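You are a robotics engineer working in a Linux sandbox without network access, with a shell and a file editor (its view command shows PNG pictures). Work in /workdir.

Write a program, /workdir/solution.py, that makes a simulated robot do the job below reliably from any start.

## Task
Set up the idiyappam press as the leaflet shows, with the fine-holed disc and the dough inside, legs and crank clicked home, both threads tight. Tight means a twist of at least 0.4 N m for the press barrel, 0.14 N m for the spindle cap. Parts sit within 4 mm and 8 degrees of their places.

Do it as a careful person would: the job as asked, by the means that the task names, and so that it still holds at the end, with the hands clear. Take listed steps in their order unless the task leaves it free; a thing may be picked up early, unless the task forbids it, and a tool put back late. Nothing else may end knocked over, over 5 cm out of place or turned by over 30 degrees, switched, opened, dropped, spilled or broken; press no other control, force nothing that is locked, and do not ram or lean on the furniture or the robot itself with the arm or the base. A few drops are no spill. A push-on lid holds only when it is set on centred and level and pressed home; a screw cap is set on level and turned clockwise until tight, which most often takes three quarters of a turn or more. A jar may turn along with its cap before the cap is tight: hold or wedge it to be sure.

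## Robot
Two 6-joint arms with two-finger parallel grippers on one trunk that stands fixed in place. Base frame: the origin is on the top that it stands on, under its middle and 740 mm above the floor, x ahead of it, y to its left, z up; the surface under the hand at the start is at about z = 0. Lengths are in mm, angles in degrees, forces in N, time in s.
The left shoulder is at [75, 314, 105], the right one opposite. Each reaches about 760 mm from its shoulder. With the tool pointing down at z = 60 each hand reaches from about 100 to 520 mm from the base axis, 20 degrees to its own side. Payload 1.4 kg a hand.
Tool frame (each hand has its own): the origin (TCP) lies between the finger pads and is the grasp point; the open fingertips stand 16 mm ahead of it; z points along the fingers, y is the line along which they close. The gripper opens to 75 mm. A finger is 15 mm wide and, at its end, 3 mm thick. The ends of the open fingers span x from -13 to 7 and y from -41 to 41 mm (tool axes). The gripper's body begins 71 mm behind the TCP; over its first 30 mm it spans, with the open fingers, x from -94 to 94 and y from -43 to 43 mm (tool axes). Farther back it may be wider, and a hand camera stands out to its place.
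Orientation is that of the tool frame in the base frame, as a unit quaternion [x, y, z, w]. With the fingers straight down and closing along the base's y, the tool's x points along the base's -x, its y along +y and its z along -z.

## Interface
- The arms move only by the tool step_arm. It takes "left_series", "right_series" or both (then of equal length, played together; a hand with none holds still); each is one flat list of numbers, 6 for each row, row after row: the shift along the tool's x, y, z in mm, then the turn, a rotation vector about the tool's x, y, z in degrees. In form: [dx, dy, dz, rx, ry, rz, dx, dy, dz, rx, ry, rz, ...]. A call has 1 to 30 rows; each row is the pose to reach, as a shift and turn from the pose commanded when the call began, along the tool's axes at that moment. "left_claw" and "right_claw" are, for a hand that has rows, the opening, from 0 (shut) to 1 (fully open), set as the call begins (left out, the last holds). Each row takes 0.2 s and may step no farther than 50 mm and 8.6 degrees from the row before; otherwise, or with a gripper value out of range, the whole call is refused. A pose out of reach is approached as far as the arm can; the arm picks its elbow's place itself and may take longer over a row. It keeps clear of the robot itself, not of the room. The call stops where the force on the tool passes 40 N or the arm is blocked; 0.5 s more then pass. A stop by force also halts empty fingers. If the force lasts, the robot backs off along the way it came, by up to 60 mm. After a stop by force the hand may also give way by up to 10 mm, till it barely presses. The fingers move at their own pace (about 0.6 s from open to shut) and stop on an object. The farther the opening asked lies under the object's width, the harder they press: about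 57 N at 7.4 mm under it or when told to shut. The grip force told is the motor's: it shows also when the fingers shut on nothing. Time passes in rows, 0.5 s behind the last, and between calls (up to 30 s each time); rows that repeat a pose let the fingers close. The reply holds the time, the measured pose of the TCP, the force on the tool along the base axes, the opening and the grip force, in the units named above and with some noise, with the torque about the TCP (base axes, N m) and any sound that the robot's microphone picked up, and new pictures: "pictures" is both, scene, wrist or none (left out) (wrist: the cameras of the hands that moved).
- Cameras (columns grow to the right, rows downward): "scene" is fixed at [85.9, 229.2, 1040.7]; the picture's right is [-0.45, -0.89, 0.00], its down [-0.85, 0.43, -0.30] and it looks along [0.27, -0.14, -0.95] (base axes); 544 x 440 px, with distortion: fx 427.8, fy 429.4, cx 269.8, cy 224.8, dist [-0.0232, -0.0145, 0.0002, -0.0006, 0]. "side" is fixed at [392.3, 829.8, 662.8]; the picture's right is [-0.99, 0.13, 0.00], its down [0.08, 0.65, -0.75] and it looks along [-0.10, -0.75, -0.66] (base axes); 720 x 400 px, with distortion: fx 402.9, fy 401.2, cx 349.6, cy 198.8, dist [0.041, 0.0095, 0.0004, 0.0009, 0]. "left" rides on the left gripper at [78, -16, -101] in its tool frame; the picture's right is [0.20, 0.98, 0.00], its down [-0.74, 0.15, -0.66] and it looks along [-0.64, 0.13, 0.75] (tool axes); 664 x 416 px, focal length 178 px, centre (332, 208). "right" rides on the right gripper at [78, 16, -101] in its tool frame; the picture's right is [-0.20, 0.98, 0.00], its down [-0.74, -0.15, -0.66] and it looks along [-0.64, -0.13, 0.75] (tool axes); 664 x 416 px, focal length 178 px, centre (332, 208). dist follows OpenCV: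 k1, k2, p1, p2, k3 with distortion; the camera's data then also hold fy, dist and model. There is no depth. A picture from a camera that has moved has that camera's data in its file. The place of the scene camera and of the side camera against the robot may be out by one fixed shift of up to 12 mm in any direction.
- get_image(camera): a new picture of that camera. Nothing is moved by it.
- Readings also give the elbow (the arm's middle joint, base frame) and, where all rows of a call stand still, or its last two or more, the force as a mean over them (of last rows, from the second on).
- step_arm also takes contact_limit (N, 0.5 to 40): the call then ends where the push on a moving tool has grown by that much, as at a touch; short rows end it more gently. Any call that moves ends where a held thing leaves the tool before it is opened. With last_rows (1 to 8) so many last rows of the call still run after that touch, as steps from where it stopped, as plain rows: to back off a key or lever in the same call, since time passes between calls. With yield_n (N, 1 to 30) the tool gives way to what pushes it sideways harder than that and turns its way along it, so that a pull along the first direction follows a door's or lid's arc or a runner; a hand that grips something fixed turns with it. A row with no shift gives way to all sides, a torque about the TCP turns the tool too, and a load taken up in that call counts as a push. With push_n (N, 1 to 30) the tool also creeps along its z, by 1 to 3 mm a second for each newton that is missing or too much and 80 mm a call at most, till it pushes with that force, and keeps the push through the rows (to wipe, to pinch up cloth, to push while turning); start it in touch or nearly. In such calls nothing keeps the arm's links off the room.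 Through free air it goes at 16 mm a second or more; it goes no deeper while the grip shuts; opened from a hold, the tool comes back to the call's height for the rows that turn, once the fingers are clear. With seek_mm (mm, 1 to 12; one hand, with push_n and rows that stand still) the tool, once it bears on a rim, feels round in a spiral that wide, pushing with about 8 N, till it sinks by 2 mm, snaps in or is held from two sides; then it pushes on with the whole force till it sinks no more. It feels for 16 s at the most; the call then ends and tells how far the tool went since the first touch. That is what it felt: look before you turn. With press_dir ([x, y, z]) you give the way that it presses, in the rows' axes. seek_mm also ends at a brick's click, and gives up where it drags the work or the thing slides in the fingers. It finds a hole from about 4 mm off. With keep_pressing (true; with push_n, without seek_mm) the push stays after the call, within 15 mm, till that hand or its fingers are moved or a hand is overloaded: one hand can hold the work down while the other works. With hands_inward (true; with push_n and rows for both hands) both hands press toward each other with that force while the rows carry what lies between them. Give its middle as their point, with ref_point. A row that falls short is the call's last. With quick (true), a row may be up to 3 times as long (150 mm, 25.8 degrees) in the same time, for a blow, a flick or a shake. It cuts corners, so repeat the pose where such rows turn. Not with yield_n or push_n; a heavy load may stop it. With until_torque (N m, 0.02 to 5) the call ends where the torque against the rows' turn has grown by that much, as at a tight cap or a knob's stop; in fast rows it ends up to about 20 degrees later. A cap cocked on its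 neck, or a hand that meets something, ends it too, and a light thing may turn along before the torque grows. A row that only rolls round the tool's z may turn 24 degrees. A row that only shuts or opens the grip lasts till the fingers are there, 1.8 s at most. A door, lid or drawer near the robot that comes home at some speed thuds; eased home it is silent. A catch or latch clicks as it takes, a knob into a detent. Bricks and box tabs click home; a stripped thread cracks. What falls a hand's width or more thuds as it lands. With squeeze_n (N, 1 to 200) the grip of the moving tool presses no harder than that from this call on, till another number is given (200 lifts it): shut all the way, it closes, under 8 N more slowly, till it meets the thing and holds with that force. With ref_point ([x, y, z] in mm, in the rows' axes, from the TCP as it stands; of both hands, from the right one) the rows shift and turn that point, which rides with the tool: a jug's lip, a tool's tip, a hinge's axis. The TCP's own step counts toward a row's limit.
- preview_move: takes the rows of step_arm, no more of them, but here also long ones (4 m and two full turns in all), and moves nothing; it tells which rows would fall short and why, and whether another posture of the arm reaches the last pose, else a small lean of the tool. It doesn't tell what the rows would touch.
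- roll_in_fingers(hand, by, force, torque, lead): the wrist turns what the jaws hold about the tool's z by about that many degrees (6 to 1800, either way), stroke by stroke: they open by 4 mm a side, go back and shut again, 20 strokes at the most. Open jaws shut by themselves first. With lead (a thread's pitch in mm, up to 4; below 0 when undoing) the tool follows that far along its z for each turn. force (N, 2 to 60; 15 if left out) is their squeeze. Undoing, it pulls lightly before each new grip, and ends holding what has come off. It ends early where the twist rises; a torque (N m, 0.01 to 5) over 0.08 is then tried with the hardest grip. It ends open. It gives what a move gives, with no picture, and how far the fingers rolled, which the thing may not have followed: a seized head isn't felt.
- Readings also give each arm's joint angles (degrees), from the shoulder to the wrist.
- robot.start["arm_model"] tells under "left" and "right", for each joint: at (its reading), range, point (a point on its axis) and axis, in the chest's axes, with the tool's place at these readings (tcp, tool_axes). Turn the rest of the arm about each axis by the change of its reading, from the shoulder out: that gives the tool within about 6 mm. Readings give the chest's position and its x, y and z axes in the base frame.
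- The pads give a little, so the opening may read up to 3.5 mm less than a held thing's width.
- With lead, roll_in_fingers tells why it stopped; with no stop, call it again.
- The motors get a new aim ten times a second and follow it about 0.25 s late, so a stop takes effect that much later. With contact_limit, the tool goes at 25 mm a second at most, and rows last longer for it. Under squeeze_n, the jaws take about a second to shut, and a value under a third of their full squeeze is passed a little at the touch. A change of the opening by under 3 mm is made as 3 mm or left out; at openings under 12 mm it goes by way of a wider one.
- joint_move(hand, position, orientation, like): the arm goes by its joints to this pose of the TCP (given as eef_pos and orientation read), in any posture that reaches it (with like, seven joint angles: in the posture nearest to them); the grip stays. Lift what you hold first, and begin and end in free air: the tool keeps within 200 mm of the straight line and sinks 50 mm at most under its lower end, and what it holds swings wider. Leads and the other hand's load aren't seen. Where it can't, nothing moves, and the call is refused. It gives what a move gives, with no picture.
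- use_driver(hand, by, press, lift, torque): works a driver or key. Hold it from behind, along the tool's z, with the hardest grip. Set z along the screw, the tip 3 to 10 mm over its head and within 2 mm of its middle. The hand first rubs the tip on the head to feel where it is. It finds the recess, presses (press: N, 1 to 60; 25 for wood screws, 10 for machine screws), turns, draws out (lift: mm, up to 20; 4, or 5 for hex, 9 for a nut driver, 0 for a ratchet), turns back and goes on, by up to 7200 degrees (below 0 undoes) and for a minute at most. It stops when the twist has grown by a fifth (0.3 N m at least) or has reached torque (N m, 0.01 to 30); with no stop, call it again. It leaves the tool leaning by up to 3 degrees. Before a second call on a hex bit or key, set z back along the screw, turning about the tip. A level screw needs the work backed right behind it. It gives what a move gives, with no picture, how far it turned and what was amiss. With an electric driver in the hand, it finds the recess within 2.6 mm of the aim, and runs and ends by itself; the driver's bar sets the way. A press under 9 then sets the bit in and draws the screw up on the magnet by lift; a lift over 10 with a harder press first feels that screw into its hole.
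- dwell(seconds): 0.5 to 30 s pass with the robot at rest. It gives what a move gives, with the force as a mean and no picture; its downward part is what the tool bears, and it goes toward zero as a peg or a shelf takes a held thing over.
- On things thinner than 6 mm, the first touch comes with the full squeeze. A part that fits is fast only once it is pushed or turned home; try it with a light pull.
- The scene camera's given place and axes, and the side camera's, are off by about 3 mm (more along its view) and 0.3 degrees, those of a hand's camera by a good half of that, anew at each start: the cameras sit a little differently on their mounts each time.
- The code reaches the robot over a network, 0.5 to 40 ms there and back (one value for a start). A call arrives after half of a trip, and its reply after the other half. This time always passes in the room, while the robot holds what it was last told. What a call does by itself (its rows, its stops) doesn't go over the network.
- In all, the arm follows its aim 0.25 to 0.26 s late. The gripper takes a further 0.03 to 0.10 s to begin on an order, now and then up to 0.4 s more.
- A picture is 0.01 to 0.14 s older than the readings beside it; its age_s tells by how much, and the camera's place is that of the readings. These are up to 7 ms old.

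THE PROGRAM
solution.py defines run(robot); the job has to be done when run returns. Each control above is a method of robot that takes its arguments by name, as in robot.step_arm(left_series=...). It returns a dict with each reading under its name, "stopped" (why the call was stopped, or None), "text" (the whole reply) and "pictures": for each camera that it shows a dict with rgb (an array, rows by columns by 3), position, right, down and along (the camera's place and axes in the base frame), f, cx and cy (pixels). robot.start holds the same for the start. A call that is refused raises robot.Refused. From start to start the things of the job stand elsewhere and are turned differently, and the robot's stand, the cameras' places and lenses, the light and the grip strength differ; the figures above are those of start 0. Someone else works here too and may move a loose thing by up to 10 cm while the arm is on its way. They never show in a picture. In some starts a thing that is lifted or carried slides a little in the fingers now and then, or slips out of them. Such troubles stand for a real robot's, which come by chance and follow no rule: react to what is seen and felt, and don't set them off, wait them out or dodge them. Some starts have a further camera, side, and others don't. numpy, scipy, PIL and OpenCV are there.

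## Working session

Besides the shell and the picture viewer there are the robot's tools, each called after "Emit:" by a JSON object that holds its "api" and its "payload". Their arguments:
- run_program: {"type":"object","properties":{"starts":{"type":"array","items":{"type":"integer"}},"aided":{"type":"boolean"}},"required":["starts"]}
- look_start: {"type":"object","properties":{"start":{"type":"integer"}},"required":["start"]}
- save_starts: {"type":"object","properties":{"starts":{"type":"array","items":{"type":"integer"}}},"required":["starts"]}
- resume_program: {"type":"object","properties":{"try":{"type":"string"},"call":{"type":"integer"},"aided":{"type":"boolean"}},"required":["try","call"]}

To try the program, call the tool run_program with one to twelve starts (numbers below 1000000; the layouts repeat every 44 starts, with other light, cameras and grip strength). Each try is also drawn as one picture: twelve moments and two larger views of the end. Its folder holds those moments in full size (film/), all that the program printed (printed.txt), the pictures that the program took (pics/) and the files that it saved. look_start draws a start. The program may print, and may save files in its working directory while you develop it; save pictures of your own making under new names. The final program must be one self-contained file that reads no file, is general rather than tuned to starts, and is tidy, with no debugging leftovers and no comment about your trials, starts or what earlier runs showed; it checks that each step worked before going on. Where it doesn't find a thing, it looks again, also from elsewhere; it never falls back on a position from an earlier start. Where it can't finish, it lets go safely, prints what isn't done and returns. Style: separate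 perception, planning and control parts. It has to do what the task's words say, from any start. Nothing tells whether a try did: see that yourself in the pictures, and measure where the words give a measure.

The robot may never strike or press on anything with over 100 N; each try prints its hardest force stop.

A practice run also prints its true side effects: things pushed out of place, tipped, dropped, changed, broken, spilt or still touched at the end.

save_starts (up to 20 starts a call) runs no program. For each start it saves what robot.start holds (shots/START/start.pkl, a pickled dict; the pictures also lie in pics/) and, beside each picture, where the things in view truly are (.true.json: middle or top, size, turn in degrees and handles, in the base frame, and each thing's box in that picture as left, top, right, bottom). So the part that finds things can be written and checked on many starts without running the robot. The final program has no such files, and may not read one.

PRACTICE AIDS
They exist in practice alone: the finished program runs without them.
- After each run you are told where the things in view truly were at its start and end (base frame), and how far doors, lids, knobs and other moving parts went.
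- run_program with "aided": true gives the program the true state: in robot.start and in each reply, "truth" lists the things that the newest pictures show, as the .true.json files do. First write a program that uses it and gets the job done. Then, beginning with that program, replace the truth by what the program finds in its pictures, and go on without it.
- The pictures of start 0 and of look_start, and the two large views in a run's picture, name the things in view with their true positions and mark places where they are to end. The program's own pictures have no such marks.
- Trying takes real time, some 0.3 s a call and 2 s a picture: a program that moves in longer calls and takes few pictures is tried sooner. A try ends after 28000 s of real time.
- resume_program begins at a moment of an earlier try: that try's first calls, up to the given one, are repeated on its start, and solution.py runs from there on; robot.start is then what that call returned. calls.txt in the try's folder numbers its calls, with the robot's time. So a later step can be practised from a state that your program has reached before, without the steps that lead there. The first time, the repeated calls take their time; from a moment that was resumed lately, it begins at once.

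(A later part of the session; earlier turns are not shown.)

```bash
cd /workdir && ls src tools dev tmp | head -150 && wc -l src/*
```

```text
dev:
__pycache__
base0.py
base1.py
base2.py
core.py
drop.py
dropleg.py
e1.py
kin.py
lab.py
wrap.py

src:
s00_head.py
s10_geom.py
s20_models.py
s30_vision.py
s40_search.py
s50_bench.py
s60_plan.py
s70_control.py
s80_job.py

tmp:
L_315_227.pkl
L_317_233.pkl
L_320_188.pkl
a.png
a13.png
a3.png
b.png
b1.py
c.py
c1.py
c2.py
c3.py
c4.py
c5.py
c6.py
c7.py
d2.py
d3.py
d4.py
dish.py
dishv.pkl
e.py
e1.py
e2.py
e3.py
e31.py
e32.py
e4.py
e5.py
e6.py
e7.py
e8.py
f0.pkl
f1.pkl
f13.pkl
f2.pkl
f3.pkl
f5.pkl
f8.pkl
f9.pkl
fing.py
fr.pkl
fr.py
fr2.py
fr3.py
fr4.py
fr5.py
fr6.py
fr7.py
h1.py
h10.py
h11.py
h12.py
h13.py
h14.py
h15.py
h16.py
h17.py
h18.py
h19.py
h2.py
h20.py
h21.py
h22.py
h3.py
h4.py
h5.py
h6.py
h7.py
h8.py
h9.py
held.py
held2.py
held3.py
held_023_start0.pkl
held_023_start6.pkl
held_hyp.pkl
held_rows.pkl
jb.py
k.py
k1.py
k2.py
k3.py
k4.py
k5.py
kit.py
kit2.py
l.py
l1.py
l2.py
l3.py
l4.py
leaf.py
leg.py
moved.py
n1.py
o1
o2
p1.py
p2.py
p3.py
p4.py
pl.py
r1.py
r10.py
r11.py
r12.py
r13.py
r14.py
r15.py
r16.py
r2.py
r3.py
r4.py
r5.py
r6.pkl
r6.py
r7.py
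r8.py
r9.py
slides.py
solution_dev030.py
src_024
src_026
src_030
    21 src/s00_head.py
   150 src/s10_geom.py
   320 src/s20_models.py
   328 src/s30_vision.py
   172 src/s40_search.py
   325 src/s50_bench.py
   338 src/s60_plan.py
   269 src/s70_control.py
   350 src/s80_job.py
  2273 total
```

```bash
cd /workdir && cat src/s00_head.py src/s10_geom.py src/s20_models.py
```

```text
"""Sets up an idiyappam press with a two-armed robot, following the leaflet.

The things are found by fitting the outlines of simple solids to the pictures. The same fit
learns the errors of the cameras and the arms, first from a look round the table and then anew
from a close view before each grip and each insertion. A step counts as done when it has been
seen, heard or felt to be; after a setback the table is looked over again and the step repeated.

Lengths are in mm, angles in degrees, forces in N; poses are 4x4 matrices in the base frame.
The file is laid out as geometry, models of the things, perception, planning, control, the job.
"""
import collections
import contextlib
import copy
import functools
import itertools
from dataclasses import dataclass, field, replace

import cv2
import numpy as np
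from scipy.spatial import ConvexHull
from scipy.spatial.transform import Rotation
# ======================================================================================
# Geometry and kinematics
# ======================================================================================

UP = np.array([0.0, 0.0, 1.0])


def rot(vector):
    """Rotation matrix of a rotation vector given in degrees."""
    return cv2.Rodrigues(np.radians(np.asarray(vector, float)))[0]


def rotvec(matrix):
    return Rotation.from_matrix(matrix[:3, :3]).as_rotvec(degrees=True)


def pose(place=(0, 0, 0), turn=None):
    matrix = np.eye(4)
    matrix[:3, 3] = place
    if turn is not None:
        matrix[:3, :3] = turn
    return matrix


def upright(place, yaw=0.0):
    return pose(place, rot([0, 0, yaw]))


def inverse(matrix):
    return pose(-matrix[:3, :3].T @ matrix[:3, 3], matrix[:3, :3].T)


def apply(matrix, points):
    return np.asarray(points, float) @ matrix[:3, :3].T + matrix[:3, 3]


def shifted(matrix, shift):
    return pose(shift) @ matrix


def turn_about(pivot, vector):
    """The motion that turns space about a point."""
    turn = rot(vector)
    return pose(pivot - turn @ pivot, turn)


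def yaw_of(matrix):
    return np.degrees(np.arctan2(matrix[1, 0] - matrix[0, 1], matrix[0, 0] + matrix[1, 1]))


def lean_of(matrix):
    return np.degrees(np.arccos(np.clip(matrix[2, 2], -1, 1)))


def bearing(vector):
    return np.degrees(np.arctan2(vector[1], vector[0]))


def polar(radius, angle, z=0.0):
    return np.array([radius * np.cos(np.radians(angle)), radius * np.sin(np.radians(angle)), z])


def wrap(angle, period=360.0):
    return (angle + period / 2) % period - period / 2


def norm(vector):
    return np.linalg.norm(vector, axis=-1)


def tool_turn(heading, tilt):
    """Fingers closing level, leaning from straight down toward the heading by the tilt."""
    return rot([0, 0, heading]) @ rot([0, 180 - tilt, 0])


def heading_of(tool):
    return bearing(tool[:3, 1]) - 90


def tilt_of(tool):
    return bearing((-tool[2, 2], -tool[2, 0]))


class Kinematics:
    """One arm: base yaw, three parallel pitch joints, wrist yaw and wrist roll."""

    SHOULDER, UPPER_ARM, FOREARM, WRIST = (20, 0, 0), (0, 0, 264), (245, 0, 60), (74, 0, 0)
    TCP = np.array([44.0, 0.0, 166.3])
    FLANGE = rot([0, 90, 0])
    LOW = np.array([-148.0, -88, -66, -88, -88, -118])
    HIGH = np.array([148.0, 118, 85, 88, 88, 118])
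    MASSES = (1.4, 1.0, 0.45, 0.35, 0.7)

    def __init__(self, base):
        self.base = np.asarray(base, float)

    def chain(self, q):
        """Points on the joints' axes, the axes, and the tool's pose."""
        points, axes = [self.base], [UP]
        turn, place = rot([0, 0, q[0]]), self.base
        for link, angle in zip((self.SHOULDER, self.UPPER_ARM, self.FOREARM), q[1:4]):
            place = place + turn @ link
            points.append(place)
            axes.append(turn[:, 1])
            turn = turn @ rot([0, angle, 0])
        place = place + turn @ self.WRIST
        points += [place, place]
        axes.append(-turn[:, 2])
        turn = turn @ rot([0, 0, -q[4]])
        axes.append(turn[:, 0])
        turn = turn @ rot([q[5], 0, 0]) @ self.FLANGE
        return np.array(points), np.array(axes), pose(place + turn @ self.TCP, turn)

    def tool(self, q):
        return self.chain(q)[2]

    def jacobian(self, q, point):
        """Shift (mm) of a point on the tool and turn (degrees) for a degree of each joint."""
        points, axes, _ = self.chain(q)
        return np.vstack([np.radians(np.cross(axes, point - points).T), axes.T])

    def joints(self, tool):
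        """Joint angles for a pose; beyond reach the elbow comes out straight, past its limit."""
        wrist = apply(tool, -self.TCP) - self.base
        yaw = bearing(wrist)
        hand = rot([0, 0, -yaw]) @ tool[:3, :3] @ self.FLANGE.T
        pitch = np.arctan2(-hand[2, 0], hand[0, 0])
        out = np.hypot(*wrist[:2]) - self.SHOULDER[0] - self.WRIST[0] * np.cos(pitch)
        up = wrist[2] + self.WRIST[0] * np.sin(pitch)
        upper, fore, span = self.UPPER_ARM[2], norm(self.FOREARM), np.hypot(out, up)
        bend = np.arccos(np.clip((upper ** 2 + span ** 2 - fore ** 2) / (2 * upper * span), -1, 1))
        shoulder = np.pi / 2 - np.arctan2(up, out) - bend
        forearm = (np.arctan2(self.FOREARM[2], self.FOREARM[0])
                   - np.arctan2(up - upper * np.cos(shoulder), out - upper * np.sin(shoulder)))
        return np.r_[yaw, np.degrees([shoulder, forearm - shoulder, pitch - forearm,
                                      -np.arcsin(np.clip(hand[1, 0], -1, 1)),
                                      np.arctan2(-hand[1, 2], hand[1, 1])])]

    def margin(self, q):
        """Degrees to the nearest joint limit."""
        return min((q - self.LOW).min(), (self.HIGH - q).min())

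    def gravity(self, q, load=0.0):
        """Torques (N m) that the arm's weight, and a load (kg) at the TCP, put on the joints."""
        points, axes, tool = self.chain(q)
        centres = [*(points[1:4] + points[2:5]) / 2, points[4], apply(tool, (-35, 0, -85))]
        weights = [*zip(range(1, 6), self.MASSES, centres), (5, load, tool[:3, 3])]
        lever = np.cross(UP, axes)
        return np.array([sum(-9.81e-3 * mass * (centre - points[j]) @ lever[j]
                             for link, mass, centre in weights if link >= j) for j in range(6)])
# ======================================================================================
# Models of the things: convex solids in each thing's own frame, z up from its foot
# ======================================================================================

LEG_CIRCLE = 62.0
LEG_SPOTS = [polar(LEG_CIRCLE, angle) for angle in (90, 210, 330)]


class Hull:
    """A convex solid that hides what lies behind it and stands in the way."""

    def __init__(self, corners, grown=0.0):
        self.corners = np.asarray(corners, float)
        self.planes = np.unique(ConvexHull(self.corners).equations.round(3), axis=0)
        self.planes[:, 3] -= grown
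        self.centre = (self.corners.min(0) + self.corners.max(0)) / 2
        self.radius = norm(self.corners - self.centre).max() + max(grown, 0.0)

    def hides(self, eye, points):
        rays = points - eye
        along = ((self.centre - eye) @ rays.T / (rays ** 2).sum(1)).clip(0, 1)
        hidden = norm(eye + along[:, None] * rays - self.centre) < self.radius
        if hidden.any():
            slope = rays[hidden] @ self.planes[:, :3].T
            slope[slope == 0] = 1e-9
            cut = -(self.planes[:, :3] @ eye + self.planes[:, 3]) / slope
            enter = np.where(slope < 0, cut, 0).max(1)
            hidden[hidden] = enter < np.where(slope > 0, cut, 1).min(1).clip(max=1)
        return hidden

    def distance(self, points):
        """How far the points lie outside at the least; below zero inside."""
        return (points @ self.planes[:, :3].T + self.planes[:, 3]).max(-1)


class Cup(Hull):
    """A round solid with a bore, into which one can look from above."""

    def __init__(self, corners, grown, bore):
        super().__init__(corners, grown)
        self.bore, self.top = bore, self.corners[:, 2].max()

    def hides(self, eye, points):
        share = (eye[2] - self.top) / np.maximum(eye[2] - points[:, 2:], 1e-6)
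        through = ((norm((eye + share * (points - eye))[:, :2]) < self.bore - 0.5)
                   & (norm(points[:, :2]) < self.bore) & (eye[2] > self.top))
        return super().hides(eye, points) & ~through


class Prism:
    """A convex polygon (or a single point) rounded by a radius and drawn up from z0 to z1."""

    def __init__(self, radius, z0, z1, colour=None, corners=((0, 0),), foot_radius=None,
                 frame=np.eye(4), edges="top foot sides", bore=None):
        self.radius, self.z0, self.z1, self.colour = radius, z0, z1, colour
        self.foot_radius = foot_radius or radius
        self.frame, self.edges = frame, edges
        self.corners = np.array([(x, y, 0.0) for x, y, *_ in corners])
        core, normal = self.outline(max(radius / 4, 1.0), straights=False)
        rims = apply(frame, np.vstack(self.rims(core, normal)))
        self.hull = Cup(rims, -0.4, bore) if bore else Hull(rims, -0.4)
        self.skin = self.skin_points(6.0, bore)

    def outline(self, step, straights=True):
        """Core points and outward normals round the outline, counterclockwise."""
        count, core, angles = len(self.corners), [], []
        for i, corner in enumerate(self.corners):
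            ahead = self.corners[(i + 1) % count] - corner
            first = bearing(corner - self.corners[i - 1]) - 90
            sweep = (bearing(ahead) - 90 - first) % 360 or 360
            steps = max(int(np.radians(sweep) * self.radius / step), int(sweep / 24), 2)
            core += [corner] * steps
            angles += list(first + sweep * np.arange(steps) / steps)
            steps = int(np.ceil(norm(ahead) / step)) if straights else int(count > 1)
            core += [corner + ahead * k / steps for k in range(steps)]
            angles += [first + sweep] * steps
        angles = np.radians(angles)
        return np.array(core), np.c_[np.cos(angles), np.sin(angles), 0 * angles]

    def rims(self, core, normal):
        return (core + normal * self.foot_radius + UP * self.z0,
                core + normal * self.radius + UP * self.z1)

    def skin_points(self, step, bore):
        """Points over the sides and the top."""
        foot, top = self.rims(*self.outline(step))
        middle = top.mean(0)
        rings = [foot + (top - foot) * share
                 for share in np.linspace(0, 1, 2 + int((self.z1 - self.z0) / step))]
        shares = [bore / self.radius] if bore else np.arange(0, 1, 2 * step / norm(top - middle).max())
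        rings += [middle + (top[::2] - middle) * share for share in shares]
        return apply(self.frame, np.vstack(rings))

    def contour(self, eye, step):
        """Points and tangents of the outline as seen from an eye."""
        eye = apply(inverse(self.frame), eye)
        core, normal = self.outline(step)
        foot, top = self.rims(core, normal)
        flare = (self.radius - self.foot_radius) / (self.z1 - self.z0)
        facing = ((eye - top) * (normal - flare * UP)).sum(1)
        tangent = np.cross(UP, normal)
        points, tangents = [np.zeros((0, 3))], [np.zeros((0, 3))]
        for name, rim, face_seen in (("top", top, eye[2] > self.z1), ("foot", foot, eye[2] < self.z0)):
            if name in self.edges:
                keep = (facing > 0) != face_seen
                if name == "top" and "crease" in self.edges:
                    keep |= facing > 0
                points.append(rim[keep])
                tangents.append(tangent[keep])
        if "sides" in self.edges:
            count = int((self.z1 - self.z0) / step)
            for i in np.flatnonzero((facing > 0) != (np.roll(facing, 1) > 0)):
                share = facing[i] / (facing[i] - facing[i - 1])
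                between = normal[i] + share * (normal[i - 1] - normal[i])
                low, high = self.rims(core[i], between / norm(between))
                points.append(low + np.outer((np.arange(count) + 0.5) / max(count, 1), high - low))
                tangents.append(np.tile((high - low) / norm(high - low), (count, 1)))
        return apply(self.frame, np.vstack(points)), np.vstack(tangents) @ self.frame[:3, :3].T

    def surface(self, count):
        """Points spread through the solid, which show its colour from any side."""
        core, normal = self.outline(max(self.radius / 3, 1.0))
        pick = np.linspace(0, len(core), count, endpoint=False).astype(int)
        spread = (np.arange(count) * 0.618) % 1
        rise = 0.15 + 0.8 * ((np.arange(count) * 0.382 + 0.3) % 1)
        middle = self.corners.mean(0)
        rim = core[pick] + normal[pick] * self.radius
        points = middle + (rim - middle) * (0.5 + 0.35 * spread[:, None])
        return apply(self.frame, points + np.outer(self.z0 + rise * (self.z1 - self.z0), UP))


@dataclass
class Shape:
    solids: list
    holes: list = field(default_factory=list)      # (x, y, z, radius) of circles seen from above
    period: float = 0.0                            # yaw after which it looks the same; 0 if round

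    def contour(self, eye, step):
        """Points and tangents of the outline that an eye sees, and the feature each belongs to."""
        parts = [solid.contour(eye, step) for solid in self.solids]
        for x, y, z, radius in self.holes:
            if eye[2] > z + 0.1 * np.hypot(eye[0] - x, eye[1] - y):
                count = max(int(2 * np.pi * radius / step), 20)
                angles = np.arange(count) * 2 * np.pi / count
                normal = np.c_[np.cos(angles), np.sin(angles), 0 * angles]
                parts.append((normal * radius + (x, y, z), np.cross(UP, normal)))
        source = np.repeat(np.arange(len(parts)), [len(points) for points, _ in parts])
        points, tangents = (np.vstack(arrays) for arrays in zip(*parts))
        seen = ~np.any([solid.hull.hides(eye, points) for solid in self.solids], axis=0)
        return points[seen], tangents[seen], source[seen]

    def core(self):
        """The part of the shape that is round about the axis of its first round solid."""
        round_ones = [s for s in self.solids if len(s.corners) == 1 and s.frame[2, 2] == 1]
        axis = round_ones[0].corners[0]
        return Shape([solid for solid in round_ones if norm(solid.corners[0] - axis) < 1],
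                     [hole for hole in self.holes if norm(hole[:2] - axis[:2]) < 1]), axis


def box_corners(half_x, half_y):
    return [(half_x, half_y), (-half_x, half_y), (-half_x, -half_y), (half_x, -half_y)]


SHAPES = {
    "tray": Shape([Prism(14.8, 1.8, 10.7, "dark", box_corners(135, 120))], period=180),
    "leaflet": Shape([Prism(1, 0, 2, "pale", box_corners(147.5, 209), edges="top crease",
                            frame=pose((69, 0, 131.5), rot([0, -62, 0])))], period=360),
    "leg stand": Shape([Prism(2, 0, 20, corners=box_corners(24, 10))]),
    "disc stand": Shape([Prism(16, 0, 14)]),
    "board": Shape([Prism(81.8, 0.8, 20, "yellow")],
                   [(x, y, 20, 5.2) for x, y, _ in LEG_SPOTS], period=120),
    "leg": Shape([Prism(5, 0, 13.4, edges=""), Prism(9.1, 13.4, 23.5, "black", edges="sides foot"),
                  Prism(6.95, 23.5, 82.7, edges="sides top crease"),
                  Prism(2.4, 82.7, 93.8, foot_radius=4.8, edges="top")]),
    "lying leg": Shape([Prism(4, 0, 13.4, "pale", edges="sides"),
                        Prism(9.1, 13.4, 23.5, "black", edges="top foot sides crease"),
                        Prism(6.95, 23.5, 82.7, "pale", edges="sides"),
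                        Prism(2.4, 82.7, 93.8, foot_radius=4.8, edges="top")]),
    "dish": Shape([Prism(49.3, 0, 18.8, "pale", foot_radius=44.5, edges="top crease", bore=48.5)],
                  [(0, 0, 18.9, 47.5)]),
    "bracket": Shape([Prism(12, 0, 4.5, "yellow", LEG_SPOTS, edges="top crease"),
                      Prism(29, 4.5, 21, "yellow", edges="top crease sides", bore=26)],
                     [(x, y, 4.5, 4.8) for x, y, _ in LEG_SPOTS] + [(0, 0, 21, 26)], period=120),
    "disc": Shape([Prism(23.85, 0, 4, "yellow", edges="top crease")]),
    "barrel": Shape([Prism(24, 0, 78.7, "yellow", edges="top sides", bore=20.7),
                     Prism(7.3, 32, 65.5, "dark", frame=pose((0, 0, 52), rot([0, 90, 0])),
                           edges="top sides")], [(0, 0, 79.2, 20.7)], period=360),
    "dough": Shape([Prism(19.1, 3.5, 51, "pale")]),
    "squeezed dough": Shape([Prism(15.5, 3.5, 51, "pale", [(3.6, 0), (-3.6, 0)])]),
    "piston": Shape([Prism(20, 0, 8.5, "yellow", edges="top crease"),
                     Prism(6.3, 8.5, 23.2, "yellow", edges="top sides")]),
    "cap": Shape([Prism(29, 0, 14, "yellow", edges="top crease"),
                  Prism(10.6, 16, 24, "yellow", edges="foot sides"), Prism(5, 24, 54, edges="sides"),
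                  Prism(8, 54, 57.5, edges="top foot"), Prism(4.2, 57.5, 69, edges="top sides")]),
    "crank": Shape([Prism(9.15, 12, 36, "red", [(56, 0)], edges="top sides"),
                    Prism(10.5, 0, 16, "pale", edges="top crease sides"),
                    Prism(5.5, 0, 3, None, [(10, 0), (56, 0)], edges="top")], period=360),
}


@dataclass(eq=False)
class Thing:
    kind: str
    pose: np.ndarray

    @property
    def shape(self):
        return SHAPES["lying leg" if self.kind == "leg" and self.fallen else self.kind]

    @property
    def place(self):
        return self.pose[:3, 3].copy()

    @property
    def fallen(self):
        return lean_of(self.pose) > 45

    def hulls(self):
        if self.kind == "tray":
            return []
        return [(solid.hull, self.pose) for solid in self.shape.solids]

    def skin(self):
        if self.kind == "tray":
            solid = self.shape.solids[0]
            core, normal = solid.outline(6.0)
            return apply(self.pose, core + normal * (solid.radius - 3) + solid.z1 * UP)
        return apply(self.pose, np.vstack([solid.skin for solid in self.shape.solids]))

    def overlaps(self, other):
        """Whether the two would take up the same room."""
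        return any((hull.distance(apply(inverse(frame), b.skin())) < 1).mean() > 0.15
                   for a, b in ((self, other), (other, self)) for hull, frame in a.hulls())


@dataclass(frozen=True)
class Handling:
    """How a part is gripped, and the heights of its foot over the table as it goes in."""

    height: float              # of the tool's tip over the foot
    width: float               # between the shut fingers
    opening: float             # of the fingers as they come
    parting: float             # of the fingers as they leave
    mass: float                # kg
    entry: float               # where it first meets the press
    inside: float              # below which it is safe to let it go
    let_go: float              # where the fingers part
    home: float                # where it ends
    push: int = 0              # the most that it is pushed with
    squeeze: float = 200.0
    offset: float = 0.0        # of the grip from the axis
    flare: float = 0.0         # of the wall that is gripped


HANDLING = {
    "leg": Handling(68, 13, 40, 36, 0.10, 20, 15, 7, 7, push=20),
    "dish": Handling(14, 2.0, 25, 14, 0.06, 101, 32, 20, 20, push=3, offset=48, flare=9),
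    "bracket": Handling(16, 57.3, 75, 75, 0.40, 101, 96, 90, 90, push=8),
    "disc": Handling(5, 45.6, 62, 58, 0.05, 113, 119, 113.5, 95),
    "barrel": Handling(72, 47, 68, 68, 0.30, 111, 108, 105, 99, push=12),
    "dough": Handling(46, 31.5, 55, 48, 0.07, 179, 160, 149, 99, squeeze=4),
    "piston": Handling(19, 12, 30, 20, 0.13, 179, 174, 164, 153, push=6),
    "cap": Handling(11.5, 57.3, 75, 75, 0.20, 179, 178, 175, 169, push=8),
    "crank": Handling(13, 20.5, 42, 40, 0.06, 239, 234, 227, 227, push=27),
}
CLICKING = ("leg", "crank")

Thread = collections.namedtuple("Thread", "twist push")    # N m to be felt; N that hold the press still
THREADS = {"barrel": Thread(0.46, 18.0), "cap": Thread(0.25, 8.0)}
PITCH = 2.0


@dataclass(frozen=True)
class Fall:
    """How a part lies when it has fallen over, and how it is gripped to be stood up."""

    lean: float                # of its axis from upright
    rights_itself: float       # the lean at which it may be let go
    heights: tuple             # of grips along its axis; the first serves to stand it up
    grip: dict                 # what else differs from its usual handling
    rolls: tuple = (0,)        # about its axis, at which it rests
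    props: tuple = (0,)        # further leans, with one end propped up on something


FALLS = {
    "leg": Fall(92, 0, (68, 50, 34), dict(opening=30, parting=34), props=(0, 12, -12)),
    "barrel": Fall(90, 6, (72, 32, 14), dict(opening=64), (75, -75)),
    "dough": Fall(90, 10, (34, 20), dict(opening=52, parting=55)),
    "piston": Fall(133, 57, (4,), dict(width=39, opening=54, parting=62)),
    "cap": Fall(114, 30, (9,), dict(opening=72)),
    "crank": Fall(90, 12, (26,), dict(width=18, opening=34, offset=56), (90, -90)),
}


def resting(kind, yaw, lean, roll):
    """The pose of a leaning part that has its middle over the origin and rests at height zero."""
    turn = Rotation.from_euler("ZYZ", (yaw, lean, roll), degrees=True).as_matrix()
    corners = np.vstack([solid.hull.corners for solid in SHAPES[kind].solids]) @ turn.T
    return pose(-np.r_[(corners.min(0) + corners.max(0))[:2] / 2, corners[:, 2].min()], turn)


def finger_hull(side, grown):
    """A shut finger in the tool frame, on the +y or the -y side."""
    corners = [(7, 16.5, 3), (-8, 16.5, 3), (11, -57, 30), (-62, -35, 20), (-92, -57, 30)]
    return Hull([(x, side * y, z) for x, z, thick in corners for y in (0, thick)], grown)


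FINGERS = {(side, grown): finger_hull(side, grown) for side in (1, -1) for grown in (0, 2)}
PALM = [Hull([(x, y, z) for x in (-94, 11) for y in (-48, 48) for z in (-57, -88)], grown=2.0),
        Hull([polar(31, a, z) - (44, 0, 0) for a in range(0, 360, 30) for z in (-88, -215)])]
CAMERA_STALK = Hull([(x, y, z) for x, z in ((-20, -98), (-20, -120), (85, -90), (104, -109), (85, -128))
                     for y in (-31, 31)])
TIP = np.array([-1.0, 0.0, 10.0])          # the point of the tool that is set on a part's axis
TIP_DEPTH = 8.0                            # how far the fingers reach below it


def gripper_hulls(gap, grown=0):
    """The fingers and the palm in the tool frame."""
    return ([(FINGERS[side, grown], pose((0, side * gap / 2, 0))) for side in (1, -1)]
            + [(hull, np.eye(4)) for hull in PALM])
```

```bash
cd /workdir && cat src/s30_vision.py src/s40_search.py
```

```text
# ======================================================================================
# Perception: pictures, and the fitting of the models' outlines to them
# ======================================================================================

def camera_pose(picture):
    axes = np.array([picture["right"], picture["down"], picture["along"]], float).T
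    return pose(picture["position"], Rotation.from_matrix(axes).as_matrix())


def sample(image, pixels, mode=cv2.INTER_LINEAR):
    """Image values at an array of pixel positions, zero outside the image."""
    flat = pixels.reshape(-1, 2).astype(np.float32)
    padded = np.zeros(((len(flat) // 1024 + 1) * 1024, 2), np.float32)
    padded[:len(flat)] = flat
    values = cv2.remap(image, padded.reshape(-1, 1024, 2), None, mode)
    return values.reshape(len(padded), *image.shape[2:])[:len(flat)].reshape(
        pixels.shape[:-1] + image.shape[2:])


def tints(rgb):
    """Brightness, yellowness and redness, as logarithms."""
    red, green, blue = np.moveaxis(np.log(rgb + 4), -1, 0)
    return np.stack([(red + green) / 2, (red + green) / 2 - blue, red - green], -1)


def thinned(source, count):
    """A mask that keeps no more than so many evenly spread points of each feature."""
    sizes = np.unique(source, return_counts=True)[1]
    return np.concatenate([(np.arange(n) + 0.5) % (n / min(n, count)) < 1 for n in sizes] + [[]]) > 0


class Rig:
    """What is learnt about one camera and, for a hand's camera, about the arm that bears it."""

    SAG = np.array([0.0, 0.05, 0.02, 0.35, 0.3, 0.0])          # degrees for each N m
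    PLAY = np.array([0.14, 0.03, 0.01, 0.02, 0.08, 0.06])      # degrees that a link trails its motor
    ARM_SPREAD = (1, 1, 1, 3, 2.5, 2.5, 2, 2, 3, 0.2, 0.2, 0.2, 15, 8, 4, 0.6, 1.2, 0.01)
    FIXED_SPREAD = (1e-3,) * 6 + (8, 8, 8, 0.4, 0.4, 0.4) + (1e-3,) * 6

    def __init__(self, mount, kinematics=None):
        self.mount, self.kinematics = mount, kinematics
        self.errors = np.zeros(18)     # joint zeros; shift and turn of the camera; of the arm's foot
        self.spread = np.array(self.ARM_SPREAD if kinematics else self.FIXED_SPREAD, float)
        self.table_tints = None

    def bend(self, q, drag=0.0, load=0.0):
        """How far the links lie from their motors, by weight and by play in the gears."""
        return self.SAG * self.kinematics.gravity(q, load) - self.PLAY * drag

    def foot(self):
        return shifted(turn_about(self.kinematics.base, self.errors[15:]), self.errors[12:15])

    def camera(self):
        return self.mount @ pose(self.errors[6:9], rot(self.errors[9:12]))

    def chain(self, q):
        """As the kinematics' chain, with the errors taken in."""
        points, axes, tool = self.kinematics.chain(q + self.errors[:6])
        foot = self.foot()
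        return apply(foot, points), axes @ foot[:3, :3].T, foot @ tool

    def learn_table(self, views, points):
        """Takes the brighter half of what shows at these points as the table's colour."""
        found = np.vstack([tints(sample(view.image, view.project(points))[view.visible(points)])
                           for view in views])
        self.table_tints = np.median(found[found[:, 0] >= np.median(found[:, 0])], axis=0)


def twists_about(pivot, axes):
    """Twists (columns) of a mm along each axis, then of a degree about each axis."""
    return np.c_[np.r_[axes.T, np.zeros((3, 3))], np.radians(np.c_[np.cross(pivot, axes), axes].T)]


class View:
    """One picture with the pose of its camera and the parts of the hand that stood in its way."""

    DIRECTIONS = 8

    def __init__(self, picture, rig, joints=None, own_hulls=()):
        self.rig, self.joints, self.own_hulls = rig, joints, list(own_hulls)
        self.jitter = np.zeros(6)
        self.image = cv2.GaussianBlur(picture["rgb"].astype(np.float32), (0, 0), 0.6)
        self.size = np.array(self.image.shape[1::-1])
        self.focal = np.array([picture["f"], picture.get("fy", picture["f"])])
        self.centre = np.array([picture["cx"], picture["cy"]]) - 0.5
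        self.dist = picture.get("dist")
        self.maps = {}
        self.update()

    def update(self):
        """Works out the camera's pose, and how it moves with each unknown of the rig."""
        self.twists = np.zeros((6, 18))
        self.tool = np.eye(4)
        if self.joints is not None:
            points, axes, self.tool = self.rig.chain(self.joints + self.jitter)
            self.twists[:, :6] = np.radians(np.c_[np.cross(points, axes), axes].T)
            self.twists[:, 12:] = twists_about(points[0], np.eye(3))
        self.pose = self.tool @ self.rig.camera()
        self.eye = self.pose[:3, 3]
        self.twists[:, 6:12] = twists_about(self.eye, self.pose[:3, :3].T)

    def project(self, points):
        local = (points - self.eye) @ self.pose[:3, :3]
        flat = local[..., :2] / np.maximum(local[..., 2:], 1e-3)
        if self.dist is not None:
            k1, k2, p1, p2, k3 = self.dist
            x, y = np.moveaxis(flat.clip(-1.2, 1.2), -1, 0)
            r2 = x * x + y * y
            gain = 1 + r2 * (k1 + r2 * (k2 + r2 * k3))
            flat = np.stack([x * gain + 2 * p1 * x * y + p2 * (r2 + 2 * x * x),
                             y * gain + 2 * p2 * x * y + p1 * (r2 + 2 * y * y)], -1)
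        return flat.clip(-50, 50) * self.focal + self.centre

    def inside(self, pixels, border=4):
        return ((pixels > border) & (pixels < self.size - 1 - border)).all(-1)

    def visible(self, points, things=()):
        """Which points lie in the picture and are hidden by neither the hand nor the things."""
        seen = self.inside(self.project(points))
        hulls = [(hull, self.tool @ frame) for hull, frame in self.own_hulls]
        for hull, frame in hulls + [item for thing in things for item in thing.hulls()]:
            if seen.any():
                back = inverse(frame)
                seen[seen] = ~hull.hides(apply(back, self.eye), apply(back, points[seen]))
        return seen

    def outline(self, shape, frame):
        """The outline of a shape at a pose as this camera would see it, in the shape's frame."""
        eye = apply(inverse(frame), self.eye)
        return shape.contour(eye, max(2.0 * norm(eye) / self.focal[0], 1.2))

    def contour(self, thing, things, count=70):
        """Points and tangents of the outline of a thing that nothing hides, in its own frame."""
        points, tangents, source = self.outline(thing.shape, thing.pose)
        keep = np.flatnonzero(self.visible(apply(thing.pose, points), set(things) - {thing}))
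        keep = keep[thinned(source[keep], count)]
        return points[keep], tangents[keep]

    def normals(self, points, tangents):
        pixels = self.project(points)
        along = self.project(points + 0.5 * tangents) - pixels
        along /= np.maximum(norm(along), 1e-9)[..., None]
        return pixels, along[..., ::-1] * (1, -1)

    def nearest_edges(self, pixels, normals, reach):
        """Offset of the likeliest edge from each outline point, and how distinct it is."""
        steps = np.arange(-2 * np.ceil(reach) - 2, 2 * np.ceil(reach) + 3) / 2
        line = pixels[:, None] + steps[:, None] * normals[:, None]
        side = 0.8 * normals[:, None, ::-1] * (1, -1)
        colours = sum(sample(self.image, line + k * side, cv2.INTER_CUBIC) for k in (-1, 0, 1)) / 3
        slope = norm(colours[:, 2:] - colours[:, :-2])
        slope[~(self.inside(line[:, 2:], 1) & self.inside(line[:, :-2], 1))] = 0
        left, mid, right = slope[:, :-2], slope[:, 1:-1], slope[:, 2:]
        clear = self.distinctness(mid, colours[:, 2:-2])
        merit = (((mid > left) & (mid >= right)) * clear * np.sqrt(mid)
                 * np.exp(-2 * (steps[2:-2] / reach) ** 2))
        best = np.arange(len(pixels)), merit.argmax(1)
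        bend = np.minimum(left[best] - 2 * mid[best] + right[best], -1e-6)
        offset = steps[2:-2][best[1]] + (0.25 * (left[best] - right[best]) / bend).clip(-0.5, 0.5)
        return offset, np.where(merit[best] > 0, clear[best], 0.0)

    @staticmethod
    def distinctness(slope, colours):
        return slope ** 2 / (slope ** 2 + (0.035 * norm(colours) + 3.0) ** 2)

    def leverage(self, points, normals):
        """Pixels that each point moves along its normal for a twist of space (mm, radians)."""
        local = (points - self.eye) @ self.pose[:3, :3]
        scaled = normals * self.focal / local[:, 2:]
        pull = np.c_[scaled, -(scaled * local[:, :2]).sum(1) / local[:, 2]] @ self.pose[:3, :3].T
        return np.c_[pull, np.cross(points, pull)]

    def map(self, name):
        """A picture of bytes: the evidence of a colour, or where the hand leaves the sight open."""
        if name not in self.maps:
            values = self.open_sight() if name == "open" else self.evidence(name)
            self.maps[name] = (255 * values).astype(np.uint8)
        return self.maps[name]

    def open_sight(self):
        grid = np.mgrid[4:self.size[1]:8, 4:self.size[0]:8][::-1].reshape(2, -1).T
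        rays = np.c_[(grid - self.centre) / self.focal, np.ones(len(grid))]
        points = apply(self.pose, 400 * rays)
        seen = self.visible(points) | ~self.inside(self.project(points))
        seen = seen.reshape(len(range(4, self.size[1], 8)), -1).astype(np.uint8)
        return cv2.resize(seen, tuple(self.size), interpolation=cv2.INTER_NEAREST)

    def evidence(self, colour):
        bright, yellow, red = np.moveaxis(tints(self.image) - self.rig.table_tints, -1, 0)
        brass = (yellow + 0.4 * np.minimum(bright, 0) - 0.18) / 0.08
        margin = {"yellow": np.minimum(brass, (0.65 - red) / 0.1),
                  "pale": np.minimum((0.2 - yellow) / 0.06, (bright + 0.85) / 0.15),
                  "dark": np.minimum((-0.6 - bright) / 0.15, -brass),
                  "black": (-1.25 - bright) / 0.2, "red": (red - 0.6) / 0.1}[colour]
        return 0.5 + 0.5 * np.tanh(margin / 2)

    def edge_maps(self, slack):
        """For each direction, how distinct an edge lies within slack pixels."""
        if slack not in self.maps:
            across, down = (cv2.Sobel(self.image, -1, *order, scale=0.125) for order in ((1, 0), (0, 1)))
            xx, yy, xy = (across ** 2).sum(-1), (down ** 2).sum(-1), (across * down).sum(-1)
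            slope, twice = np.sqrt(xx + yy), np.arctan2(2 * xy, xx - yy)
            ridge = slope >= 0.8 * cv2.dilate(slope, np.ones((3, 3)))
            clear = 255 * self.distinctness(slope, self.image) * ridge
            disc = cv2.getStructuringElement(cv2.MORPH_ELLIPSE, (2 * slack + 1,) * 2)
            self.maps[slack] = np.array([
                cv2.dilate((clear * np.cos(twice - angle).clip(0) ** 2).astype(np.uint8), disc)
                for angle in np.arange(self.DIRECTIONS, dtype=np.float32) * 2 * np.pi / self.DIRECTIONS])
        return self.maps[slack]

    def look_up(self, maps, channels, points):
        """Values (0 to 1) of a stack of maps where points show, and whether they do."""
        pixels = self.project(points)
        u, v = np.moveaxis(pixels.round().astype(int).clip(0, self.size - 1), -1, 0)
        seen = self.inside(pixels) & (self.map("open")[v, u] > 0)
        return maps[channels, v, u] * seen / 255, seen


class Freedom:
    """How far a set of things may have moved together: spreads of shift and turn about a frame."""

    def __init__(self, things, spread, frame=None):
        self.things, self.spread = list(things), np.maximum(np.array(spread, float), 1e-3)
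        self.frame = pose(self.things[0].place) if frame is None else frame
        self.value = np.zeros(6)

    def twists(self):
        return twists_about(self.frame[:3, 3], self.frame[:3, :3].T)

    def move(self, step):
        motion = self.frame @ pose(step[:3], rot(step[3:])) @ inverse(self.frame)
        for thing in self.things:
            thing.pose = motion @ thing.pose
        self.frame = shifted(self.frame, self.frame[:3, :3] @ step[:3])
        self.value += step


def on_table(thing, shift, yaw):
    return Freedom([thing], (shift, shift, 0, 0, 0, yaw if thing.fallen or thing.shape.period else 0))


JITTER = np.array([0.10, 0.06, 0.06, 0.10, 0.10, 0.10])        # joint errors that no model explains


def fit(views, things, freedoms, reaches=(3, 2, 1.5), rigs=(), others=(), jitter=0.0):
    """Moves things and, if asked, the views and the rigs' errors till outlines lie on the edges.

    Reaches are the search ranges in pixels of the successive rounds; others only hide things.
    """
    loose = views if jitter else []
    spreads = ([free.spread for free in freedoms] + [JITTER * jitter] * len(loose)
               + [rig.spread for rig in rigs])
    bounds = np.cumsum([0] + [len(spread) for spread in spreads])
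    slot = {owner: np.arange(bounds[i], bounds[i + 1])
            for i, owner in enumerate([*freedoms, *loose, *rigs])}
    prior = np.concatenate(spreads) ** -2.0
    for reach in reaches:
        pairs = [(view, thing, *view.contour(thing, [*things, *others]))
                 for view in views for thing in things]
        for _ in range(3):
            value = np.concatenate([free.value for free in freedoms] + [view.jitter for view in loose]
                                   + [rig.errors for rig in rigs])
            matrix, gradient = np.diag(prior), -prior * value
            for view, thing, points, tangents in pairs:
                blocks = [(free, free.twists()) for free in freedoms if thing in free.things]
                blocks += [(view, -view.twists[:, :6])] * (view in loose)
                blocks += [(view.rig, -view.twists)] * (view.rig in rigs)
                if len(points) < 6 or not blocks:
                    continue
                points = apply(thing.pose, points)
                pixels, normals = view.normals(points, tangents @ thing.pose[:3, :3].T)
                offset, clear = view.nearest_edges(pixels, normals, reach)
                weight = clear / (1 + (offset / (0.35 * reach)) ** 2)
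                weight *= min(1.0, 40 / len(points)) / (0.3 * reach) ** 2
                rows = view.leverage(points, normals) @ np.hstack([twists for _, twists in blocks])
                index = np.concatenate([slot[owner] for owner, _ in blocks])
                matrix[np.ix_(index, index)] += rows.T @ (rows * weight[:, None])
                gradient[index] += rows.T @ (weight * offset)
            step = np.linalg.solve(matrix, gradient)
            for free in freedoms:
                free.move(step[slot[free]])
            for rig in rigs:
                rig.errors += step[slot[rig]]
            for view in loose:
                view.jitter += step[slot[view]]
            for view in views:
                view.update()


def best_fit(views, things, trial, options, enough=np.inf):
    """Runs a trial fit for each option, all from the same state; keeps the best, and gives its match."""
    def state():
        return [thing.pose for thing in things], [view.jitter.copy() for view in views]

    def restore(poses, jitters):
        for thing, old in zip(things, poses):
            thing.pose = old
        for view, jitter in zip(views, jitters):
            view.jitter[:] = jitter
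            view.update()

    start = state()
    best = -1.0, start
    for option in options:
        restore(*start)
        best = max(best, (trial(option), state()), key=lambda entry: entry[0])
        if best[0] > enough:
            break
    restore(*best[1])
    return best[0]


def match(views, thing, others=()):
    """How well the pictures bear a thing out, from 0 to 1: by its outline and by its colours."""
    edges, colours = [np.zeros(6)], []
    for view in views:
        points, tangents = view.contour(thing, others)
        if len(points) >= 8:
            pixels, normals = view.normals(apply(thing.pose, points), tangents @ thing.pose[:3, :3].T)
            offset, clear = view.nearest_edges(pixels, normals, 1.5)
            edges.append(clear * np.exp(-0.5 * (offset / 0.7) ** 2))
        for solid in thing.shape.solids:
            if solid.colour:
                points = apply(thing.pose, solid.surface(16))
                seen = view.visible(points, set(others) - {thing})
                colours.append(sample(view.map(solid.colour), view.project(points))[seen] / 255)
    colours = np.concatenate(colours)
    return float(np.concatenate(edges).mean() * (0.3 + 0.7 * (colours.sum() + 1) / (len(colours) + 2)))
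# ======================================================================================
# Perception: searching the table for things
# ======================================================================================

def grid(area, step, frame=np.eye(4)):
    """Places on the table between two corners, which are given in a frame."""
    (x0, y0), (x1, y1) = area
    return apply(frame, np.mgrid[x0:x1:step, y0:y1:step, 0:1].reshape(3, -1).T)


def likeness(views, shape, slack, stance, places):
    """A quick measure of how well a shape shows when shifted to each of some places near together."""
    turn, places = stance[:3, :3], places + stance[:3, 3]
    frame = pose(places.mean(0), turn)
    sums, counts = np.zeros((2, 2, len(places)))
    for view in views:
        if not view.inside(view.project(frame[:3, 3]), -60):
            continue
        points, tangents, source = view.outline(shape, frame)
        if not len(points):
            continue
        keep = thinned(source, 48 // len(set(source)))
        points, tangents = points[keep] @ turn.T, tangents[keep] @ turn.T
        normals = view.normals(points + frame[:3, 3], tangents)[1]
        directions = np.rint(bearing(normals.T) / 180 * View.DIRECTIONS).astype(int) % View.DIRECTIONS
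        probes = [(0, view.edge_maps(slack), directions, points)]
        probes += [(1, view.map(solid.colour)[None], 0, solid.surface(8) @ turn.T)
                   for solid in shape.solids if solid.colour]
        for cue, maps, channels, offsets in probes:
            values, seen = view.look_up(maps, channels, places[:, None] + offsets)
            sums[cue] += values.mean(1)
            counts[cue] += seen.mean(1)
    edges, colours = sums / (counts + 0.3)
    return edges * (0.3 + 0.7 * colours)


def rim_contrast(views, stance, places):
    """A quick measure of how well a tray's rim parts dark from light at each of some places."""
    tray = SHAPES["tray"].solids[0]
    core, normal = tray.outline(20.0)
    rims = [apply(stance, core + normal * (tray.radius + out) + 6 * UP) for out in (-7, 7)]
    total = 0.0
    for view in views:
        (inner, _), (outer, seen) = (view.look_up(view.map("dark")[None], 0, places[:, None] + rim)
                                     for rim in rims)
        total += (inner * (1 - outer) * seen).mean(1)
    return total


def scan(measure, stances, places, count):
    """The poses that are best by a measure, no two of them at the same spot."""
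    if not len(places):
        return []
    cells = np.unique((places[:, :2] - places[0, :2]) // 110 @ (1, 100), return_inverse=True)[1]
    scores = np.zeros((len(stances), len(places)))
    for (i, stance), cell in itertools.product(enumerate(stances), range(cells.max() + 1)):
        scores[i, cells == cell] = measure(stance, places[cells == cell])
    poses = []
    for _ in range(count):
        i, j = np.unravel_index(scores.argmax(), scores.shape)
        poses.append(shifted(stances[i], places[j]))
        scores[:, norm(places - places[j]) < 15] = 0
    return poses


def yaws(period, step):
    return [upright((0, 0, 0), yaw) for yaw in np.arange(0, period or 1, step)]


def vacant(places, things):
    """The places on which none of the things stands."""
    hulls = [item for thing in things for item in thing.hulls()]
    for (hull, frame), rise in itertools.product(hulls, (6, 12)):
        places = places[hull.distance(apply(inverse(frame), places + rise * UP)) > 3]
    return places


def changed(before, after, places):
    """The places near which two views of a fixed camera differ."""
    old, new = (np.log(cv2.GaussianBlur(view.image, (0, 0), 0.8) + 10) for view in (before, after))
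    share = cv2.blur((abs(new - old).max(-1) > 0.2).astype(np.float32), (9, 9))
    return places[sample(share, after.project(places + 6 * UP)) > 0.15]


def standing(views, kind, places, others, count):
    """Things of a kind that may stand upright at some places, with how well each matches."""
    shape, found = SHAPES[kind], []
    core, axis = shape.core()
    measure = functools.partial(likeness, views, core, 1)
    for spot in scan(measure, yaws(0, 1), vacant(places, others) - axis, count):
        poses = [turn_about(apply(spot, axis), rotvec(turn)) @ spot for turn in yaws(shape.period, 6)]
        thing = Thing(kind, max(poses, key=lambda p: likeness(views, shape, 1, p, np.zeros((1, 3)))[0]))
        fit(views, [thing], [on_table(thing, 4, 6)], (3, 2), others=others)
        found.append((match(views, thing, others), thing))
    return found


def lying(views, kind, places, others, count):
    """Things of a kind that may have fallen over at some places, with how well each matches."""
    fall, found = FALLS[kind], []
    stances = [resting(kind, yaw, fall.lean + prop, roll)
               for yaw, prop, roll in itertools.product(range(0, 360, 12), fall.props, fall.rolls)]
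    measure = functools.partial(likeness, views, Thing(kind, stances[0]).shape, 2)
    for spot in scan(measure, stances, vacant(places, others), count):
        thing = Thing(kind, spot)
        fit(views, [thing], [on_table(thing, 6, 8)], (5, 3, 2), others=others)
        found.append((match(views, thing, others), thing))
    return found


def dropped(views, kind, places, others, count):
    """Things of a kind that may have landed at some places in any way, also aslant on an edge."""
    found = lying(views, kind, places, others, count + 2) if kind in FALLS else []
    found += standing(views, kind, places, others, count)
    for quality, level in found[:]:
        thing = Thing(kind, level.pose)
        freedom = Freedom([thing], (5, 5, 5, 10, 10, 6), pose(thing.skin().mean(0)))
        fit(views, [thing], [freedom], (8, 5, 3, 2), others=others)
        aslant = match(views, thing, others)
        if aslant > quality + 0.1 and norm(rotvec(thing.pose @ inverse(level.pose))) > 3:
            found.append((aslant, thing))
    faint = 0.14 * (kind == "leg")         # a lying leg mirrors what it lies on
    return [(quality + faint * thing.fallen, thing) for quality, thing in found]


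def best_first(found):
    return sorted(found, key=lambda entry: -entry[0])


def fit_tray(views, tray, others=()):
    """Fits a tray as it lies and, as it is nearly square, crosswise in each corner; gives the match."""
    def trial(turn):
        tray.pose = tray.pose @ turn
        fit(views, [tray], [on_table(tray, 10, 5)], (5, 3, 2), others=others)
        return match(views, tray, others)

    crosswise = [upright((x, y, 0), 90) for x, y in box_corners(15, 15)]
    return best_fit(views, [tray], trial, [np.eye(4), *crosswise])


def find_leaflet(views, places, turns, others=()):
    """The leaflet, whose x runs from the middle of its foot to the wall, and how well it matches."""
    measure, found = functools.partial(likeness, views, SHAPES["leaflet"], 2), []
    for spot in scan(measure, [upright((0, 0, 0), turn) for turn in turns], places, 3):
        leaflet = Thing("leaflet", spot)
        fit(views, [leaflet], [on_table(leaflet, 8, 2)], (4, 3, 2), others=others)
        found.append((match(views, leaflet, others), leaflet))
    return best_first(found)[0]


def find_trays(views, frame):
    """The two trays on either side of a frame, in the order of its y."""
    places, trays = grid(((-120, -450), (120, 450)), 10.0, frame), []
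    for _ in range(2):
        spots = scan(functools.partial(rim_contrast, views), yaws(180, 4), places, 2)
        trays.append(max((Thing("tray", spot) for spot in spots), key=lambda tray: fit_tray(views, tray)))
        places = places[norm(places - trays[-1].place) > 260]
    return sorted(trays, key=lambda tray: tray.place @ frame[:3, 1])


def coarseness(views, disc, others):
    """How dark the darkest hole in a disc's face is beside the brass: fine holes hardly show."""
    spots = np.mgrid[-26:26, -26:26, 4:5].reshape(3, -1).T
    face, points = norm(spots[:, :2]) < 17, apply(disc.pose, spots)
    brush, depths = cv2.getStructuringElement(cv2.MORPH_ELLIPSE, (17, 17)), []
    for view in sorted(views, key=lambda view: norm(view.eye - disc.place) ** 2 / view.eye[2]):
        if len(depths) < 3 and view.visible(points[face], set(others) - {disc}).all():
            light = sample(view.image, view.project(points))[:, :2].mean(1)
            light = cv2.GaussianBlur(light.reshape(52, 52), (0, 0), 1.0)
            brass = cv2.morphologyEx(light, cv2.MORPH_CLOSE, brush)
            depths.append(1 - (light / (brass + 1)).ravel()[face].min())
    return np.mean(depths) if depths else 1.0
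```

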